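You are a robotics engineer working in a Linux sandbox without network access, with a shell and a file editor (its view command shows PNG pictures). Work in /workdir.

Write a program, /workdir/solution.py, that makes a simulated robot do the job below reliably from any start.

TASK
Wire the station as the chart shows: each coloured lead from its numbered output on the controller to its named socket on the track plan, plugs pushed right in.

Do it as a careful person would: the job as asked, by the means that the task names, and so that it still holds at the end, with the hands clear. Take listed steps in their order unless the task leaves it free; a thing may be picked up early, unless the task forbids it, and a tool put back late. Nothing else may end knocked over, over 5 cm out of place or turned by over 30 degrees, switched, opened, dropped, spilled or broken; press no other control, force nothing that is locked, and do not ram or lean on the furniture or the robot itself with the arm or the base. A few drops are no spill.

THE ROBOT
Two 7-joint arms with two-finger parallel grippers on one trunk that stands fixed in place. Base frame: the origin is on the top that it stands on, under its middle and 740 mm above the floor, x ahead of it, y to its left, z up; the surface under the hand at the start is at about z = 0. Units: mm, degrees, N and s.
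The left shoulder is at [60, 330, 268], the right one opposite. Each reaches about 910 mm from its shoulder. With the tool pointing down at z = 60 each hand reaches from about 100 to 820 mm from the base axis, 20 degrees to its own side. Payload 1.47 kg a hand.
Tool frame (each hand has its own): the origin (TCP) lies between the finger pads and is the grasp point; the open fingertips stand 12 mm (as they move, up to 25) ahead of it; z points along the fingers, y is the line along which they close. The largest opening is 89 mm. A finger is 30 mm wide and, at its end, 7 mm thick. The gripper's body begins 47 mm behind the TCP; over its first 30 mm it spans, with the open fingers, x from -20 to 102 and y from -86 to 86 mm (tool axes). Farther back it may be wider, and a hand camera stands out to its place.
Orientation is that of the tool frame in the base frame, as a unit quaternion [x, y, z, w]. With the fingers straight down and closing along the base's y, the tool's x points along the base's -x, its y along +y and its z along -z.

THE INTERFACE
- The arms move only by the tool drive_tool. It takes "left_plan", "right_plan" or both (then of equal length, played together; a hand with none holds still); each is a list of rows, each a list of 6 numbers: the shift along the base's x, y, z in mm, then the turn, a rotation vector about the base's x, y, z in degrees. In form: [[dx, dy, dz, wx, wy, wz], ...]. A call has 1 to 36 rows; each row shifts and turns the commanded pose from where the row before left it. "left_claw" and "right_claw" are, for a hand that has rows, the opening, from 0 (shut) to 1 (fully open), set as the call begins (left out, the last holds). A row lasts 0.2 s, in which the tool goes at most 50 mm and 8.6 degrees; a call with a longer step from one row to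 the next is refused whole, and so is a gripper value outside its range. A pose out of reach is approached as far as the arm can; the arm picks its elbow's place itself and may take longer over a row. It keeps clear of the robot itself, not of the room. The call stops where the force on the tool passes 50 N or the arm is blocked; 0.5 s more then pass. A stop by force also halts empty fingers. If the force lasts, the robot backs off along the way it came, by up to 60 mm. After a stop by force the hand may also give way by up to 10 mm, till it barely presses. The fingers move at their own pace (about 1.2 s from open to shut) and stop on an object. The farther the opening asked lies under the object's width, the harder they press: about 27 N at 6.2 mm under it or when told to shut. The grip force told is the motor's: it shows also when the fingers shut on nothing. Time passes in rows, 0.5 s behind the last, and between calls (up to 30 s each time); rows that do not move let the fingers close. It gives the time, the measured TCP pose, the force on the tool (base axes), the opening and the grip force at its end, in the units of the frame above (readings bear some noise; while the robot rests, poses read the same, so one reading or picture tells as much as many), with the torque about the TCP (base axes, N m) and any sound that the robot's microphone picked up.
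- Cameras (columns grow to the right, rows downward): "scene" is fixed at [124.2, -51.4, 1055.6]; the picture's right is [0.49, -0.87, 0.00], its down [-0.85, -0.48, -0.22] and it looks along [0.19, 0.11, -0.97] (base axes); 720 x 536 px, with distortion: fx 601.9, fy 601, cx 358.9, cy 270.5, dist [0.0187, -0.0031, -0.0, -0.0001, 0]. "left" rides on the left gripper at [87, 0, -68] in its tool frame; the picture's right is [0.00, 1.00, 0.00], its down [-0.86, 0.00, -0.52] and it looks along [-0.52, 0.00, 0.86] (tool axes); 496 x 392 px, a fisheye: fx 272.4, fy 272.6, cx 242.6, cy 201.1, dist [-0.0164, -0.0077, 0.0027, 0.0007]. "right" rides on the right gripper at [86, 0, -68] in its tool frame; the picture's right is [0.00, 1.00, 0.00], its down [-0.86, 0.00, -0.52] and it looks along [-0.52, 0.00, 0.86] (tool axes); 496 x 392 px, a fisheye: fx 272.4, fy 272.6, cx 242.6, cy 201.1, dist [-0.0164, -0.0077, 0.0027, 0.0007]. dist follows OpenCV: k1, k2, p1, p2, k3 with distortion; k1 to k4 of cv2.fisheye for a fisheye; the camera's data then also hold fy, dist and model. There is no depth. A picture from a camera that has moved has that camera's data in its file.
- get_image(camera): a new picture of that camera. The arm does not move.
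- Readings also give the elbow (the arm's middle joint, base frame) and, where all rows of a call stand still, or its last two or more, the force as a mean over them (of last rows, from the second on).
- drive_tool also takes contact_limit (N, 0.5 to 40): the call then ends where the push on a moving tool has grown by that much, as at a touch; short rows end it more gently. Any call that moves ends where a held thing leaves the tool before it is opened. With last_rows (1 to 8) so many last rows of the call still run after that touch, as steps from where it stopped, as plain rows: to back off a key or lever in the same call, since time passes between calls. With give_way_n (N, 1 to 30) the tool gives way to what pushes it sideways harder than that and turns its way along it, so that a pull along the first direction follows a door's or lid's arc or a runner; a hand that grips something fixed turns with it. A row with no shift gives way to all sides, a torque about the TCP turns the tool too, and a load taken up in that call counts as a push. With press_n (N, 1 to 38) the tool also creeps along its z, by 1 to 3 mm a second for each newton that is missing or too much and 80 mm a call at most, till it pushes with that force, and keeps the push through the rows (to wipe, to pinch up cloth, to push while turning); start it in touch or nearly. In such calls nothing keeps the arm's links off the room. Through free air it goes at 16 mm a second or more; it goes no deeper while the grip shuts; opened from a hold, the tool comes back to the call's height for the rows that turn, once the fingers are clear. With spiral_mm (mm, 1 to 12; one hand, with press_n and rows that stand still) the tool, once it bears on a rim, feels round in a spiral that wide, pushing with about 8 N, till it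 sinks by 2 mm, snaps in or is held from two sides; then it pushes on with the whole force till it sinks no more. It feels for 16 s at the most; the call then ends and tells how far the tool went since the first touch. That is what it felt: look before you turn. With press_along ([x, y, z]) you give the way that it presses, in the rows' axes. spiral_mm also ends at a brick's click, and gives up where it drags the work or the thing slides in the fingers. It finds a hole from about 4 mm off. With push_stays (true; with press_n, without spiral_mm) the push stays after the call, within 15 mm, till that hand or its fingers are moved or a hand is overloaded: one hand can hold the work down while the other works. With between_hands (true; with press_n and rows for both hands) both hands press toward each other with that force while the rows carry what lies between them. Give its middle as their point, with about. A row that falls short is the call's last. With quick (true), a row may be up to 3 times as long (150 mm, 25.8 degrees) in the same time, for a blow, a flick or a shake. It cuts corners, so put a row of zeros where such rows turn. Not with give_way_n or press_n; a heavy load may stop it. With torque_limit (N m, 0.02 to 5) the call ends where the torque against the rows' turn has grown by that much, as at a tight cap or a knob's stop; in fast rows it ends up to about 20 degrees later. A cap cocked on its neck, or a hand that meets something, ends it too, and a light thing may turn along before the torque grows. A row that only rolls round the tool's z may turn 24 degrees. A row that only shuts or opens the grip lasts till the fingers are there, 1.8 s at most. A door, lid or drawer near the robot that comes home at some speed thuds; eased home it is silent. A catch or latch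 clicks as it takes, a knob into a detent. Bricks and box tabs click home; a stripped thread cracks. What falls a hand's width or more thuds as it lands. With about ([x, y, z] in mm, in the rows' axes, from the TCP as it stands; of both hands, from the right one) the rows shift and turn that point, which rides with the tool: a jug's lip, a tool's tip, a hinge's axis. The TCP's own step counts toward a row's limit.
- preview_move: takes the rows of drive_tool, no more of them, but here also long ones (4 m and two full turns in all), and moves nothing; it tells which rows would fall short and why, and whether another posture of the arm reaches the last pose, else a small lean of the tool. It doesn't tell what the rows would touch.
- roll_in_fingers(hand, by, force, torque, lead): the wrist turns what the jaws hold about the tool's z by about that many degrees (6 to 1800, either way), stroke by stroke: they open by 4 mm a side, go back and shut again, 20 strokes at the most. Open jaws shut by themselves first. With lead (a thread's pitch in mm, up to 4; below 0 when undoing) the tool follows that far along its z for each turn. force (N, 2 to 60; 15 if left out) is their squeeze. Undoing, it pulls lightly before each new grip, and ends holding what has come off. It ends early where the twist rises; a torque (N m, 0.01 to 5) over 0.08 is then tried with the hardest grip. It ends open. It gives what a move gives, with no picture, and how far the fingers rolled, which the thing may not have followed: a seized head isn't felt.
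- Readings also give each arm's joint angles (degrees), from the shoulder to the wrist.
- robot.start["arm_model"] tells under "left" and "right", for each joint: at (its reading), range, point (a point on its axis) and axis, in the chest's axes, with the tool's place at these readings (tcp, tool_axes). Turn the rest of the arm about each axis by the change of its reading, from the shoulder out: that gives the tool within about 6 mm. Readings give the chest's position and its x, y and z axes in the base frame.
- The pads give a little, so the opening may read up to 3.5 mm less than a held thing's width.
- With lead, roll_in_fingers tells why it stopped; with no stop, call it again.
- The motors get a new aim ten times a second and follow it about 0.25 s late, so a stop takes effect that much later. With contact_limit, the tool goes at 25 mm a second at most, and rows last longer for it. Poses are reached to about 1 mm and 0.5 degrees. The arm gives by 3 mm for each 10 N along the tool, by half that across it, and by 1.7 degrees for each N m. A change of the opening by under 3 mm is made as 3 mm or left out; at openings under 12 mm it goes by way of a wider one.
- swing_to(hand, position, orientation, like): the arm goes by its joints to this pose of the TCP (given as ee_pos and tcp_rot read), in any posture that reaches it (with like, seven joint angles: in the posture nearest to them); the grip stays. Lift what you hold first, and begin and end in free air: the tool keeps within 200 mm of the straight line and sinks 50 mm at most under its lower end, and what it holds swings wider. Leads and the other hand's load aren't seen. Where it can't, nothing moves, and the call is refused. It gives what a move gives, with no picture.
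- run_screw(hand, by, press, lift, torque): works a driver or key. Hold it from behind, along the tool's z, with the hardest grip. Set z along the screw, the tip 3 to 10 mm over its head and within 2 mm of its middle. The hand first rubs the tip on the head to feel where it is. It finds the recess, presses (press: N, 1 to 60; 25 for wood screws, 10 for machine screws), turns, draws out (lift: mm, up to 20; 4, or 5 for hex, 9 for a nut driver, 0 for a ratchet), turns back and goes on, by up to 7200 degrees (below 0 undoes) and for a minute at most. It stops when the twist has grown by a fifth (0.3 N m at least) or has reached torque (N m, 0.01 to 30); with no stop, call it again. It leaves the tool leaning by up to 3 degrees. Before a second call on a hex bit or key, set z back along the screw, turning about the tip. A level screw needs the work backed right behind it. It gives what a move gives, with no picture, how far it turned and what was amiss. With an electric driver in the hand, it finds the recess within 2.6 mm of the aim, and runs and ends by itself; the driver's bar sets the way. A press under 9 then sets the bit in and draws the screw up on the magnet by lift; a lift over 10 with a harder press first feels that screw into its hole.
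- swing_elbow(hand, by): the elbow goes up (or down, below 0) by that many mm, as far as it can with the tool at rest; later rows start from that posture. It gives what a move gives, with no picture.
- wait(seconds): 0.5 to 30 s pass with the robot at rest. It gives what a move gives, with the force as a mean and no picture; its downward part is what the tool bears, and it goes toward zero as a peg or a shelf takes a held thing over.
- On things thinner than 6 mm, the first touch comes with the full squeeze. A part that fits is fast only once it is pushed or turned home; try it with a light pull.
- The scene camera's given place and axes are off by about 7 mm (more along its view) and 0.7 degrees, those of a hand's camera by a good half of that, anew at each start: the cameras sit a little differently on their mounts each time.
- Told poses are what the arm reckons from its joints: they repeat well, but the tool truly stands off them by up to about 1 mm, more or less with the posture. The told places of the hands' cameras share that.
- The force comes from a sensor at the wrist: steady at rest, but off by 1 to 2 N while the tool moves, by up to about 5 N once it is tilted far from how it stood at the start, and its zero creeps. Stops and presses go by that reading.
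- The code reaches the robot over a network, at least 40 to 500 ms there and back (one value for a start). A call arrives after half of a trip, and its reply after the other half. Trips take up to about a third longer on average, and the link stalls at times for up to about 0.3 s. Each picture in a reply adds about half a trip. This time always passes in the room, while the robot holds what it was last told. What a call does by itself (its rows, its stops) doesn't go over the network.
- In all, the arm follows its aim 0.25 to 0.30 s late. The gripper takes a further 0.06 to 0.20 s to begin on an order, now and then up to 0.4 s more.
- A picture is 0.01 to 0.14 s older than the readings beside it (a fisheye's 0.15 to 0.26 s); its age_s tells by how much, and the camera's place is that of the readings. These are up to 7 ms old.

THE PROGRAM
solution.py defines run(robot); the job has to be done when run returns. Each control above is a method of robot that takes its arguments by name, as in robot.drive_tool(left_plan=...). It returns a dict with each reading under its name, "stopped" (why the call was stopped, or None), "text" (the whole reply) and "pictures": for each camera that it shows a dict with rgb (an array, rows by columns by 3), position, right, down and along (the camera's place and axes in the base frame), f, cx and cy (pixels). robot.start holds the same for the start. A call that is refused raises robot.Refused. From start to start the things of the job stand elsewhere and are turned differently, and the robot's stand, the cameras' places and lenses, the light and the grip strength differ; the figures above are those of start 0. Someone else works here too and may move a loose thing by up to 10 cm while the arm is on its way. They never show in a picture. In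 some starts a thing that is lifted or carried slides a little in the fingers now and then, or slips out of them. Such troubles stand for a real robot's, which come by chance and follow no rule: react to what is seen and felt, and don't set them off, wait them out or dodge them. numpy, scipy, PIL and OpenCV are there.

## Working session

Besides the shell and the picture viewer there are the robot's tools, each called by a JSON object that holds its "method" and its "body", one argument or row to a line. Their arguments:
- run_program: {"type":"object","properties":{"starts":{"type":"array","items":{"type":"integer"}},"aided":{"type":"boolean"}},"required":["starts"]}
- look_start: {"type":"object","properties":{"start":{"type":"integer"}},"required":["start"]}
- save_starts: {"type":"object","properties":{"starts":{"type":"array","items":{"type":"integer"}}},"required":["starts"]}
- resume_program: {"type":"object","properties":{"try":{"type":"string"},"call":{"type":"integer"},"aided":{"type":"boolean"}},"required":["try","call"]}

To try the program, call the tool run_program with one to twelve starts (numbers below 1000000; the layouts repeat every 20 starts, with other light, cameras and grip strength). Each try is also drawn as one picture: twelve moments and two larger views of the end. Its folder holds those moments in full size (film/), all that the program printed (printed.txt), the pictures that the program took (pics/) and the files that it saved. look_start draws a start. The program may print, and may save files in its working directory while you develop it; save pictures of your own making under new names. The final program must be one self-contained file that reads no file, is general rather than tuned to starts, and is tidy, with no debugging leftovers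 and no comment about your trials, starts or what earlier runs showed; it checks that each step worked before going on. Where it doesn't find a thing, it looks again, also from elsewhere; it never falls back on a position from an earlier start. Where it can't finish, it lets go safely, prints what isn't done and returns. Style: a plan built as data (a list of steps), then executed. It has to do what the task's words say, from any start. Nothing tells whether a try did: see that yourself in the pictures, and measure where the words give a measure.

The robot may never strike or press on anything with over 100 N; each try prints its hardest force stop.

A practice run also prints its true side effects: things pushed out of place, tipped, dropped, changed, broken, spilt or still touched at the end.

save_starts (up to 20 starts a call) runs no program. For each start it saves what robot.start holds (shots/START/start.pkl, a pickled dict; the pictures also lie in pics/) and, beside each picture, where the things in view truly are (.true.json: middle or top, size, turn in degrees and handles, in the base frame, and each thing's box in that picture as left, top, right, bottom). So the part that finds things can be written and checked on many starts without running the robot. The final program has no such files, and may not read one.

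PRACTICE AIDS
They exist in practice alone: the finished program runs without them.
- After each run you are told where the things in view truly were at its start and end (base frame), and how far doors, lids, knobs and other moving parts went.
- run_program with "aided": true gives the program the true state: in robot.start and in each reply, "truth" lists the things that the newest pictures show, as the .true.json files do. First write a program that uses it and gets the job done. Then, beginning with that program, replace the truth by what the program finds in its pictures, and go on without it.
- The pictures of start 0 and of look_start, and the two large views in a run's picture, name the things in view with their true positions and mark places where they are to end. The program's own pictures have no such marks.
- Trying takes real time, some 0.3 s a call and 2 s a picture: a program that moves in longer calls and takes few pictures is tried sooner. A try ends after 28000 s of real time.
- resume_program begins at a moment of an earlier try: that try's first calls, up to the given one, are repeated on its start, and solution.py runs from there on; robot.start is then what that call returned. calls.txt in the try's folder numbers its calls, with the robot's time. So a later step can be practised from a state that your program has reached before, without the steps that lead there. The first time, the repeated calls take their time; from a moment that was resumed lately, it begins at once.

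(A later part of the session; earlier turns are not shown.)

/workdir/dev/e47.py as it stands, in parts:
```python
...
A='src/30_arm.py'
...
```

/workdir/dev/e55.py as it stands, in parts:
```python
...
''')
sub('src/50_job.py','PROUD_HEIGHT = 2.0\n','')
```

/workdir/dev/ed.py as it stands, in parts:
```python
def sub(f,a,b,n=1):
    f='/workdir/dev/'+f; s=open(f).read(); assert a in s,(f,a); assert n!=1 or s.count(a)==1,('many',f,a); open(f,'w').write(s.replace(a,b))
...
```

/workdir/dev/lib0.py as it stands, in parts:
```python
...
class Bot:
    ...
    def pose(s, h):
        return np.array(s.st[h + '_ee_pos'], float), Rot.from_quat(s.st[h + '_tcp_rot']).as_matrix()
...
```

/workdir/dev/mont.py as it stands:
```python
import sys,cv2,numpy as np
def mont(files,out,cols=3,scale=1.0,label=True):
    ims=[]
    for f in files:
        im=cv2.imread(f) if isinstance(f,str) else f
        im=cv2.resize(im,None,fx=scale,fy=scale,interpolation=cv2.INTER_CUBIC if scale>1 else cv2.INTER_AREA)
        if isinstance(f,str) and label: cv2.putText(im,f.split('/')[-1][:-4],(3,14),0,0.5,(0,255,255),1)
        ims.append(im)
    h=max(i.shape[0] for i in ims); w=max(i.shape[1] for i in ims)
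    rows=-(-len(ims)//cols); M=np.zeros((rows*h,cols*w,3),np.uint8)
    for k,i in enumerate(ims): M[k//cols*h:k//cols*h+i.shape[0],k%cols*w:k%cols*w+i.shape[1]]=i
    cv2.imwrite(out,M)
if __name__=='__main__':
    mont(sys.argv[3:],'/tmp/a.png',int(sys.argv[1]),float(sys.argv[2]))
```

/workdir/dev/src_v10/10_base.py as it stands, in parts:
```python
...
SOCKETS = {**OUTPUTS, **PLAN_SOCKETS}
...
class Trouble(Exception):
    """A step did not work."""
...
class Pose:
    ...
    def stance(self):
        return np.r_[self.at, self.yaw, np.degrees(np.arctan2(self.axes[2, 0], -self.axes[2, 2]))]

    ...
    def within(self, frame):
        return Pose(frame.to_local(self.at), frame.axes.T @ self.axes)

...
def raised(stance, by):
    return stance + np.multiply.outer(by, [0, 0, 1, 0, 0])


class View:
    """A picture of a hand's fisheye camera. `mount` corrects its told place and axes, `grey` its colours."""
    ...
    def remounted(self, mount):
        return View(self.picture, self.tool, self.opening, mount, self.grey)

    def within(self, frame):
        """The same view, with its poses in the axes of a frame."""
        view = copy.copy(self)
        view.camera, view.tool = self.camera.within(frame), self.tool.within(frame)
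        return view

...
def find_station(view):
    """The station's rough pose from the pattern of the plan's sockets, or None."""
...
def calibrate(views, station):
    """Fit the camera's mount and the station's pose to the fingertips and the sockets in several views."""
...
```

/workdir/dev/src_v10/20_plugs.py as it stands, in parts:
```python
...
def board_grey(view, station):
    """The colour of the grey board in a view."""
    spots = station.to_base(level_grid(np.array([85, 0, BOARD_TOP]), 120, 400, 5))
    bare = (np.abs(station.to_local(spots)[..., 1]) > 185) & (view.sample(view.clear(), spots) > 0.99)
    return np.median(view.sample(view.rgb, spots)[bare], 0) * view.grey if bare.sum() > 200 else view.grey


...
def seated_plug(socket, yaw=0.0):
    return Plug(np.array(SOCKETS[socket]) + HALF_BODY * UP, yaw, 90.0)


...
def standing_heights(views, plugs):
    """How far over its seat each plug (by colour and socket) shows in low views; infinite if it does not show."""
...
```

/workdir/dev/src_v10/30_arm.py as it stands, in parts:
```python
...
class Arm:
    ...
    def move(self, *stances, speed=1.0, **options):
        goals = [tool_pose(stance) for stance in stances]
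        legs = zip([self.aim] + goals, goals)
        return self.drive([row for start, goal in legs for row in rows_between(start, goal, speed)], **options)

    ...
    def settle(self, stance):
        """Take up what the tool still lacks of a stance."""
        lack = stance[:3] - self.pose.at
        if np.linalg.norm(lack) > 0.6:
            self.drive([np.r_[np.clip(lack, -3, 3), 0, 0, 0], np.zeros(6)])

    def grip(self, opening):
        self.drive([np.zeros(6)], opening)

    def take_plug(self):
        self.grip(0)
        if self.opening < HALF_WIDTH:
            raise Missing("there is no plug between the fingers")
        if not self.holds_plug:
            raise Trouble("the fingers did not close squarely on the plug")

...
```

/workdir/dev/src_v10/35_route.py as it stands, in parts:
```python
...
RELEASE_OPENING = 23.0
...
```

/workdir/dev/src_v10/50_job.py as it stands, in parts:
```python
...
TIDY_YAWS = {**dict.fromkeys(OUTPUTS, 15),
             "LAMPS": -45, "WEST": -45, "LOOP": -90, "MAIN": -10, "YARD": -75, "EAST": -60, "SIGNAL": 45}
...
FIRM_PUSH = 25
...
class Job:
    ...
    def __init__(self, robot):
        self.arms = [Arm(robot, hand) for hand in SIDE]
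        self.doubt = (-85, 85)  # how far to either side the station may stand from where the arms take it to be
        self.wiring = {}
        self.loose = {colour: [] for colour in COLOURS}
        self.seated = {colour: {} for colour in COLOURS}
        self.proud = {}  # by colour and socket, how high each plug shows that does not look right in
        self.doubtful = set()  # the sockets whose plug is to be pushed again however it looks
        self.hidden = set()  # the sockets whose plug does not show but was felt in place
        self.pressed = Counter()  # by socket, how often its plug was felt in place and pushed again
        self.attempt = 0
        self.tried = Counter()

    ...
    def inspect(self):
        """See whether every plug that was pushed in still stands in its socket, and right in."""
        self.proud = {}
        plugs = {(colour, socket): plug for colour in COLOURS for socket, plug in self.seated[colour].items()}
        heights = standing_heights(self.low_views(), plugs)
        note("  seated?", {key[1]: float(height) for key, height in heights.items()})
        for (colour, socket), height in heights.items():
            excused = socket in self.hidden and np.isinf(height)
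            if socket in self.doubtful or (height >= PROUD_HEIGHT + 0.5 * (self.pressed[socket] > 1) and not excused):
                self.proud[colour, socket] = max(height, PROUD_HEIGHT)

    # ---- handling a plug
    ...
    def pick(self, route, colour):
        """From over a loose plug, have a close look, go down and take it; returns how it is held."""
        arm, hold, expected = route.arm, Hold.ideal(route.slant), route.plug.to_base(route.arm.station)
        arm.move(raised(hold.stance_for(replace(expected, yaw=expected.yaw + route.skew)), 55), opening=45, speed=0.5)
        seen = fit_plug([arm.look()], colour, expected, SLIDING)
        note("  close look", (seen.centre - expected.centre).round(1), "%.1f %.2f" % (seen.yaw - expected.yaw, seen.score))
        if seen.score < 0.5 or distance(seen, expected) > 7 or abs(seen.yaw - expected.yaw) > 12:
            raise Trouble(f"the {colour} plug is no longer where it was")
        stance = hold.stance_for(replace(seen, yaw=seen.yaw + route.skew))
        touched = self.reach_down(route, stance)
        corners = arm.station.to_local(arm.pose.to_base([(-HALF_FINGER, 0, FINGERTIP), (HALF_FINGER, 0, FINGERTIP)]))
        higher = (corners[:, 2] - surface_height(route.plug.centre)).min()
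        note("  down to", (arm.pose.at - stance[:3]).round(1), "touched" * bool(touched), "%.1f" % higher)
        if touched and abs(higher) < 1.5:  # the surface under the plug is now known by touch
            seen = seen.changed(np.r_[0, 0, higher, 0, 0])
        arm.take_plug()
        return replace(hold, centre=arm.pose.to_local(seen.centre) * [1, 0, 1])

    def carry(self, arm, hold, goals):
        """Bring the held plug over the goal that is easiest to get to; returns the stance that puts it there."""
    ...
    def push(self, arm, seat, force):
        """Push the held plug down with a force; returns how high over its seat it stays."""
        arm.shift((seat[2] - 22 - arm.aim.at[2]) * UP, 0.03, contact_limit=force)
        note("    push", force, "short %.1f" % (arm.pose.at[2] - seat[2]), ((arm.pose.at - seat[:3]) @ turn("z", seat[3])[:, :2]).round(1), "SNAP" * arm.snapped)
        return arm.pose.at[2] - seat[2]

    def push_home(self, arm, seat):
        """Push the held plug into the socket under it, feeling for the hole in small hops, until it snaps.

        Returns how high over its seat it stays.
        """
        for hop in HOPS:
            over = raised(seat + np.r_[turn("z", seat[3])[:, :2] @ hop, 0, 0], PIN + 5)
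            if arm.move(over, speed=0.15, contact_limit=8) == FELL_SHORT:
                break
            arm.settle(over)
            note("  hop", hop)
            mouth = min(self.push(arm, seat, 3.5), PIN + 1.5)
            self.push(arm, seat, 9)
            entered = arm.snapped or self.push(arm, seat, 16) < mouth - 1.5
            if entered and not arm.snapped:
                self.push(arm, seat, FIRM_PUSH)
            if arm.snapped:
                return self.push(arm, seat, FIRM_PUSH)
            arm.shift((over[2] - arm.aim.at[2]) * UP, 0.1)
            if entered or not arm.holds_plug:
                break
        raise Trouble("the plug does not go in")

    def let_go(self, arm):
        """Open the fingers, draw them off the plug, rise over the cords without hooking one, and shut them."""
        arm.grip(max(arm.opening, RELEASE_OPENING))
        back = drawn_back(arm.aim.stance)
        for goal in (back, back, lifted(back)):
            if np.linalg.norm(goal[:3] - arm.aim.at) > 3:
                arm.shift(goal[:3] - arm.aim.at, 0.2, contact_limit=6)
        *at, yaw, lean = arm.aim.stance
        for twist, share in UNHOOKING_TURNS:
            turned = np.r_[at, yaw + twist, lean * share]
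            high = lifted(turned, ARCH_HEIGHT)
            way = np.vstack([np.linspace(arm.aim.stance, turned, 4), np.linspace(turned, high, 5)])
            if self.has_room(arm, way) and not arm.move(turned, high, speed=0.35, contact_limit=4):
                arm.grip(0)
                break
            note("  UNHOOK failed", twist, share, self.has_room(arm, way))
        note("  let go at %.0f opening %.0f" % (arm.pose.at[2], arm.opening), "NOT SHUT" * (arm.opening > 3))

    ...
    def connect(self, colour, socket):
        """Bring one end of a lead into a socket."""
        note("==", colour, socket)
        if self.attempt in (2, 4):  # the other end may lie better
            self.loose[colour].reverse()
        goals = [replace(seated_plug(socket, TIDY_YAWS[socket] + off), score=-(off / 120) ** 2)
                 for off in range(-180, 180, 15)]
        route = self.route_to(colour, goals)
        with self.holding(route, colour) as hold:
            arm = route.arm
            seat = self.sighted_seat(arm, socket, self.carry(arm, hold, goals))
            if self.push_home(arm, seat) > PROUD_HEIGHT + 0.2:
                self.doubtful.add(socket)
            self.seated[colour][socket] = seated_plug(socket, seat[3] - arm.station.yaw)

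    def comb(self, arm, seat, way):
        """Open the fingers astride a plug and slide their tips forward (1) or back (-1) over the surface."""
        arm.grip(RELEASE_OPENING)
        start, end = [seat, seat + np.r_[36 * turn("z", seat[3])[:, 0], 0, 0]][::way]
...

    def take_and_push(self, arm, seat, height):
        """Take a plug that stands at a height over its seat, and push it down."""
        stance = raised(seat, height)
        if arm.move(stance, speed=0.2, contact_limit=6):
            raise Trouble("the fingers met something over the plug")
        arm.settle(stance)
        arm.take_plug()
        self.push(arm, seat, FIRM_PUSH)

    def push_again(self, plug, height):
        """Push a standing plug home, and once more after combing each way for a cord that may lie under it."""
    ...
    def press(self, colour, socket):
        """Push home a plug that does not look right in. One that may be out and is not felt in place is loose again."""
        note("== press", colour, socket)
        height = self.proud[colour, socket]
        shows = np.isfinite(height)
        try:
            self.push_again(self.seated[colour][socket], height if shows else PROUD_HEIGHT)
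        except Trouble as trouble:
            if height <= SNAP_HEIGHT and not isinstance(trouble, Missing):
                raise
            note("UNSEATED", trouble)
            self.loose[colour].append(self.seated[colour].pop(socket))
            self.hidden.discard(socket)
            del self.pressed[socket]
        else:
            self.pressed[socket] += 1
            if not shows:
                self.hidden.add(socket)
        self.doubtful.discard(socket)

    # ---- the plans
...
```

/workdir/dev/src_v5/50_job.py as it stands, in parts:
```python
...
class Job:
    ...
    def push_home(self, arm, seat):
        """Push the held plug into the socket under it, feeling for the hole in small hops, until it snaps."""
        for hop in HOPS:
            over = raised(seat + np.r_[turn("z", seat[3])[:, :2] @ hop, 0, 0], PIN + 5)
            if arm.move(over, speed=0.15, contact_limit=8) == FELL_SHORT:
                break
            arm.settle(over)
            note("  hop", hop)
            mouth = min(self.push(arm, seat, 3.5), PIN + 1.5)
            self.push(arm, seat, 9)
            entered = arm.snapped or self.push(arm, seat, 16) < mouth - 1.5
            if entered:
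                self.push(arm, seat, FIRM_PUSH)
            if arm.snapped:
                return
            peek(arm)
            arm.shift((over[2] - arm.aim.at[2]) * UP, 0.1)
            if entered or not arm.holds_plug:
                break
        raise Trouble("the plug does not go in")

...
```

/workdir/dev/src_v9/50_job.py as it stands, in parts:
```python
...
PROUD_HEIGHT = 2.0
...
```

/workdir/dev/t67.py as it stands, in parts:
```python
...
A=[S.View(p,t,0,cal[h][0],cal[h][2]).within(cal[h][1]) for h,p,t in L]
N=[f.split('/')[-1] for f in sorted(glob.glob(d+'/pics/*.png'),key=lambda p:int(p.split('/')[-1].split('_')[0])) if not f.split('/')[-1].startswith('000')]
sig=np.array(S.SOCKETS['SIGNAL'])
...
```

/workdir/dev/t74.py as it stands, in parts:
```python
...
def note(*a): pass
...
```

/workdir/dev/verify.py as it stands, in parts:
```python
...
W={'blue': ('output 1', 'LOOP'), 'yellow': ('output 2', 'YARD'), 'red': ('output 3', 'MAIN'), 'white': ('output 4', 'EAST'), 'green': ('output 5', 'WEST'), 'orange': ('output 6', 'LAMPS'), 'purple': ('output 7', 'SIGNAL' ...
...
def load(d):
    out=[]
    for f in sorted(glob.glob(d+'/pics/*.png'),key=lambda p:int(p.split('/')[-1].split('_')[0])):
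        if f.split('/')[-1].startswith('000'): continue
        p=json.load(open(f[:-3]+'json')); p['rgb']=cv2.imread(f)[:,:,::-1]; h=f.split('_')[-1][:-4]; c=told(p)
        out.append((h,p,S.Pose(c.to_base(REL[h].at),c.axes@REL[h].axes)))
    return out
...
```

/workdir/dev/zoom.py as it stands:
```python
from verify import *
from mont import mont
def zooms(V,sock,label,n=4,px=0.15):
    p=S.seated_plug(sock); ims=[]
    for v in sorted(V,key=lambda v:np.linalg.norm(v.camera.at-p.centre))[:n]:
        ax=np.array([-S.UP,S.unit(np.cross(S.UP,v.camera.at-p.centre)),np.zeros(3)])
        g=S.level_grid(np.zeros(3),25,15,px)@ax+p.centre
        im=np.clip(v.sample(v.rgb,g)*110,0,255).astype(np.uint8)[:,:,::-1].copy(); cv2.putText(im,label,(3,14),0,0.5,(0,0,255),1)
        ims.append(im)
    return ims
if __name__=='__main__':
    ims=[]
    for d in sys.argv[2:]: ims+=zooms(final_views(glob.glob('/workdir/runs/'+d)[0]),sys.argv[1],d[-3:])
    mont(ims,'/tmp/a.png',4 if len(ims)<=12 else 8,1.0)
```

View /tmp/s1.png

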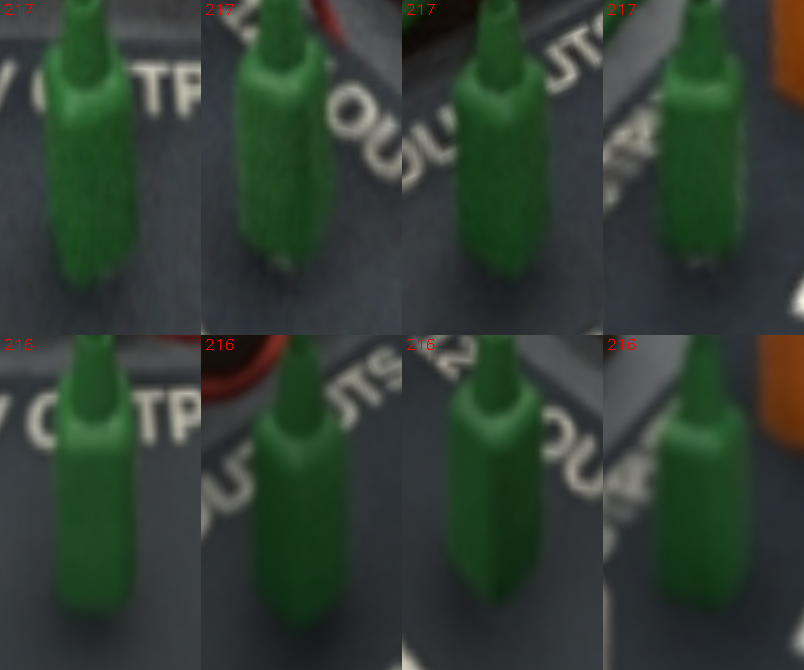

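```bash
cd /workdir/dev; cat > t75.py <<'E'
from zoom import *
def allviews(d):
    L=load(d); cal={}
    for h in ('left','right'):
        V=[S.View(p,t,88.8,np.zeros(6),np.full(3,100.)) for hh,p,t in L if hh==h][:4]
        m,st=S.calibrate(V,S.find_station(V[0])); cal[h]=m,st,S.board_grey(V[0].remounted(m),st)
    N=[int(f.split('/')[-1].split('_')[0]) for f in glob.glob(d+'/pics/*.png')]; N=sorted(n for n in N if n)
    return [S.View(p,t,0,cal[h][0],cal[h][2]).within(cal[h][1]) for h,p,t in L],N,cal
if __name__=='__main__':
    d='/workdir/runs/'+sys.argv[1]; A,N,cal=allviews(d)
    P={(c,s):S.seated_plug(s,S.TIDY_YAWS[s]) for c in W for s in W[c]}
    for V in (A[-16:-8],A[-8:]): print(' '.join('%s:%.1f'%(k[1].replace('output ','o'),h) for k,h in S.standing_heights(V,P).items()))
    for v,n in zip(A,N):
        s=min(S.SOCKETS,key=lambda s:np.linalg.norm(v.tool.at[:2]-S.SOCKETS[s][:2]))
        if abs(v.tool.at[2]-156)<4 and v.tool.stance[4]<-15 and np.linalg.norm(v.tool.at[:2]-S.SOCKETS[s][:2])<20: print(n,s,v.tool.stance[3:].round(0),end='; ')
    mont(zooms(A[-16:-8],sys.argv[2],'first')+zooms(A[-8:],sys.argv[2],'last'),'/tmp/a.png',4,1.0)
E
python3 t75.py 044_start217 "output 5"; echo; awk '{print $4}' ../runs/044_start217/calls.txt | tail -100 | uniq -c | awk '{printf "%s×%s ",$1,$2}'; ls ../runs/044_start217/film
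```

```text
o1:-1.5 LOOP:1.0 o2:0.5 YARD:-1.0 o3:0.0 MAIN:-2.0 o4:0.5 EAST:0.0 o5:1.5 WEST:0.0 o6:1.5 LAMPS:0.5 o7:-0.5 SIGNAL:0.0
o1:-1.0 LOOP:0.5 o2:0.5 YARD:-1.5 o3:0.0 MAIN:-2.0 o4:0.5 EAST:0.0 o5:1.5 WEST:-0.5 o6:0.5 LAMPS:0.0 o7:-1.0 SIGNAL:0.0
85 MAIN [-10. -35.]; 136 output 3 [ 45. -42.]; 280 LOOP [-75. -25.]; 435 EAST [-60. -35.]; 467 YARD [-75. -35.]; 
3×drive_tool 1×swing_to 1×wait 1×get_image 1×swing_to 1×wait 1×get_image 3×swing_to 1×wait 1×get_image 1×swing_to 1×wait 1×get_image 6×swing_to 1×wait 1×get_image 1×swing_to 1×wait 1×get_image 2×swing_to 1×wait 1×get_image 1×swing_to 1×wait 1×get_image 1×swing_to 29×drive_tool 3×swing_to 1×wait 1×get_image 2×swing_to 1×wait 1×get_image 1×swing_to 1×wait 1×get_image 1×swing_to 1×wait 1×get_image 6×swing_to 1×wait 1×get_image 1×swing_to 1×wait 1×get_image 2×swing_to 1×wait 1×get_image 1×swing_to 1×wait 1×get_image 2×swing_to 00_0s.png
01_40s.png
02_85s.png
03_154s.png
04_221s.png
05_323s.png
06_460s.png
07_643s.png
08_851s.png
09_1050s.png
10_1230s.png
11_1397s.png
```

View /tmp/a.png

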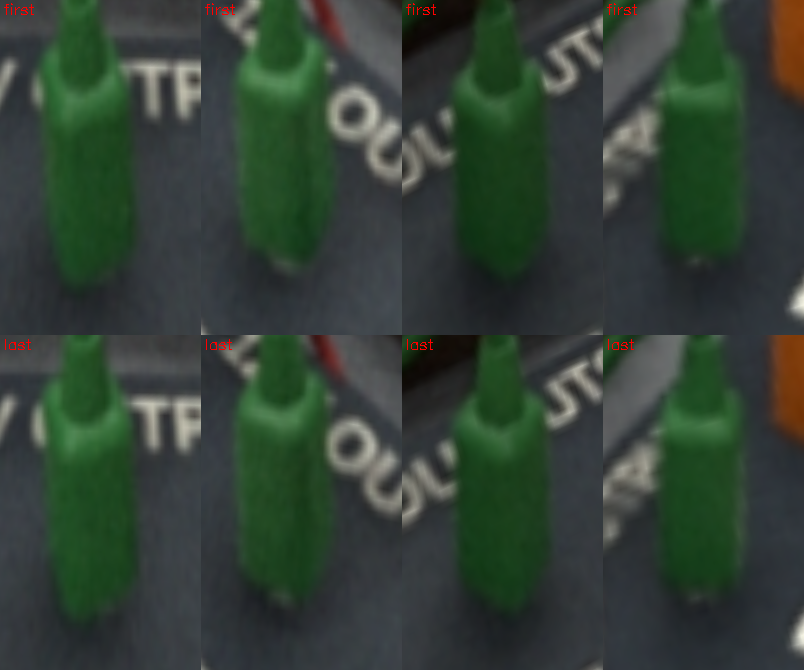

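```bash
cd /workdir/dev; python3 t75.py 040_start194 SIGNAL | head -2; python3 - <<'E'
import pickle,collections,numpy as np
R=[r for r in pickle.load(open('pushes.pkl','rb')) if isinstance(r[4],float) and r[4]<50]
med={c:np.median([r[4] for r in R if r[1]==c]) for c in set(r[1] for r in R)}
res=np.array([r[4]-med[r[1]] for r in R]); sh=np.array([r[2][-1][1] for r in R]); last=np.array([r[2][-2][1]-r[2][-1][1] for r in R]); tr=np.array([r[2][0][1]-r[2][-1][1] for r in R])
print('short',sorted(collections.Counter(np.round(sh).tolist()).items()))
out=np.array(['output' in r[1] for r in R])
for name,x,edges in (('short',sh,(-9,-2,-1,0,1,2,9)),('last',last,(-1,0.4,1.2,2.2,9)),('travel',tr,(0,8,8.5,9,10,20))):
    print(name,' | '.join('%g..%g n%d res %.2f'%(a,b,(m:=(x>=a)&(x<b)&out).sum(),res[m].mean()) for a,b in zip(edges,edges[1:])))
print(collections.Counter(r[1] for r,l in zip(R,last) if l>1.2).most_common())
E
```

```text
o1:-0.5 LOOP:0.0 o2:1.0 YARD:-1.0 o3:0.0 MAIN:-1.5 o4:0.5 EAST:0.5 o5:0.0 WEST:-1.0 o6:0.5 LAMPS:1.0 o7:-0.5 SIGNAL:2.0
o1:-0.5 LOOP:0.0 o2:0.5 YARD:-1.0 o3:0.0 MAIN:-2.0 o4:0.5 EAST:1.0 o5:0.0 WEST:0.0 o6:0.5 LAMPS:1.0 o7:-0.5 SIGNAL:2.0
short [(-4.0, 6), (-3.0, 4), (-2.0, 15), (-1.0, 45), (0.0, 291), (1.0, 268), (2.0, 47), (3.0, 6), (4.0, 1)]
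short -9..-2 n3 res 0.00 | -2..-1 n6 res -0.08 | -1..0 n57 res 0.01 | 0..1 n193 res 0.02 | 1..2 n72 res 0.10 | 2..9 n11 res 0.05
last -1..0.4 n255 res 0.01 | 0.4..1.2 n25 res 0.01 | 1.2..2.2 n58 res 0.12 | 2.2..9 n4 res 0.44
travel 0..8 n8 res 0.34 | 8..8.5 n46 res 0.03 | 8.5..9 n44 res 0.06 | 9..10 n210 res 0.03 | 10..20 n34 res -0.04
[('white output 4', 16), ('green WEST', 15), ('green output 5', 13), ('orange output 6', 11), ('white EAST', 9), ('yellow output 2', 7), ('red output 3', 7), ('yellow YARD', 6), ('purple output 7', 6), ('orange LAMPS', 5), ('red MAIN', 4), ('blue LOOP', 3), ('purple SIGNAL', 2), ('blue output 1', 1)]
```

```bash
cd /workdir/dev; cat > e56.py <<'E'
from ed import *
J='src/50_job.py'
sub(J,'''        self.doubtful = set()  # the sockets whose plug is to be pushed again however it looks
''','')
sub(J,'''            if socket in self.doubtful or (height >= PROUD_HEIGHT + 0.5 * (self.pressed[socket] > 1) and not excused):
                self.proud[colour, socket] = max(height, PROUD_HEIGHT)
''','''            if height >= PROUD_HEIGHT + 0.5 * (self.pressed[socket] > 1) and not excused:
                self.proud[colour, socket] = height
''')
sub(J,'''        """Push the held plug into the socket under it, feeling for the hole in small hops, until it snaps.

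        Returns how high over its seat it stays.
        """
''','''        """Push the held plug into the socket under it, feeling for the hole in small hops, until it snaps."""
''')
sub(J,'''                return self.push(arm, seat, FIRM_PUSH)
''','''                self.push(arm, seat, FIRM_PUSH)
                return
''')
take='''    def take_and_push(self, arm, seat, height):
        """Take a plug that stands at a height over its seat, and push it down."""
        stance = raised(seat, height)
        if arm.move(stance, speed=0.2, contact_limit=6):
            raise Trouble("the fingers met something over the plug")
        arm.settle(stance)
        arm.take_plug()
        self.push(arm, seat, FIRM_PUSH)

'''
sub(J,take,'')
sub(J,'''    def let_go(self, arm):''',take.replace('''"""Take a plug that stands at a height over its seat, and push it down."""''','''"""Take a standing plug, with the hand at a height over the stance that seats it, and push it down."""''')+'''    def let_go(self, arm):''')
sub(J,'''            if self.push_home(arm, seat) > PROUD_HEIGHT + 0.2:
                self.doubtful.add(socket)
            self.seated[colour][socket] = seated_plug(socket, seat[3] - arm.station.yaw)
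''','''            self.push_home(arm, seat)
            self.seated[colour][socket] = seated_plug(socket, seat[3] - arm.station.yaw)
            with suppress(Trouble):  # a fresh, higher grip does not jam the plug or rest on a cord beside it
                note("  regrip")
                arm.grip(RELEASE_OPENING)
                self.take_and_push(arm, arm.aim.stance, 3)
''')
sub(J,'''        self.doubtful.discard(socket)
''','')
sub(J,'''        arm.take_plug()
        self.push(arm, seat, FIRM_PUSH)
''','''        arm.take_plug()
        note("    taken at %.1f" % (arm.pose.at[2] - seat[2]))
        self.push(arm, seat, FIRM_PUSH)
''')
E
python3 e56.py; grep -n doubtful src/*; diff src_v10/50_job.py src/50_job.py | head -90; ./build.sh
```

```text
39d38
<         self.doubtful = set()  # the sockets whose plug is to be pushed again however it looks
196,197c195,196
<             if socket in self.doubtful or (height >= PROUD_HEIGHT + 0.5 * (self.pressed[socket] > 1) and not excused):
<                 self.proud[colour, socket] = max(height, PROUD_HEIGHT)
---
>             if height >= PROUD_HEIGHT + 0.5 * (self.pressed[socket] > 1) and not excused:
>                 self.proud[colour, socket] = height
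277,280c276
<         """Push the held plug into the socket under it, feeling for the hole in small hops, until it snaps.
< 
<         Returns how high over its seat it stays.
<         """
---
>         """Push the held plug into the socket under it, feeling for the hole in small hops, until it snaps."""
293c289,290
<                 return self.push(arm, seat, FIRM_PUSH)
---
>                 self.push(arm, seat, FIRM_PUSH)
>                 return
298a296,305
>     def take_and_push(self, arm, seat, height):
>         """Take a standing plug, with the hand at a height over the stance that seats it, and push it down."""
>         stance = raised(seat, height)
>         if arm.move(stance, speed=0.2, contact_limit=6):
>             raise Trouble("the fingers met something over the plug")
>         arm.settle(stance)
>         arm.take_plug()
>         note("    taken at %.1f" % (arm.pose.at[2] - seat[2]))
>         self.push(arm, seat, FIRM_PUSH)
> 
402,403c409
<             if self.push_home(arm, seat) > PROUD_HEIGHT + 0.2:
<                 self.doubtful.add(socket)
---
>             self.push_home(arm, seat)
404a411,414
>             with suppress(Trouble):  # a fresh, higher grip does not jam the plug or rest on a cord beside it
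>                 note("  regrip")
>                 arm.grip(RELEASE_OPENING)
>                 self.take_and_push(arm, arm.aim.stance, 3)
417,425d426
<     def take_and_push(self, arm, seat, height):
<         """Take a plug that stands at a height over its seat, and push it down."""
<         stance = raised(seat, height)
<         if arm.move(stance, speed=0.2, contact_limit=6):
<             raise Trouble("the fingers met something over the plug")
<         arm.settle(stance)
<         arm.take_plug()
<         self.push(arm, seat, FIRM_PUSH)
< 
468d468
<         self.doubtful.discard(socket)
1605 ../solution.py
```

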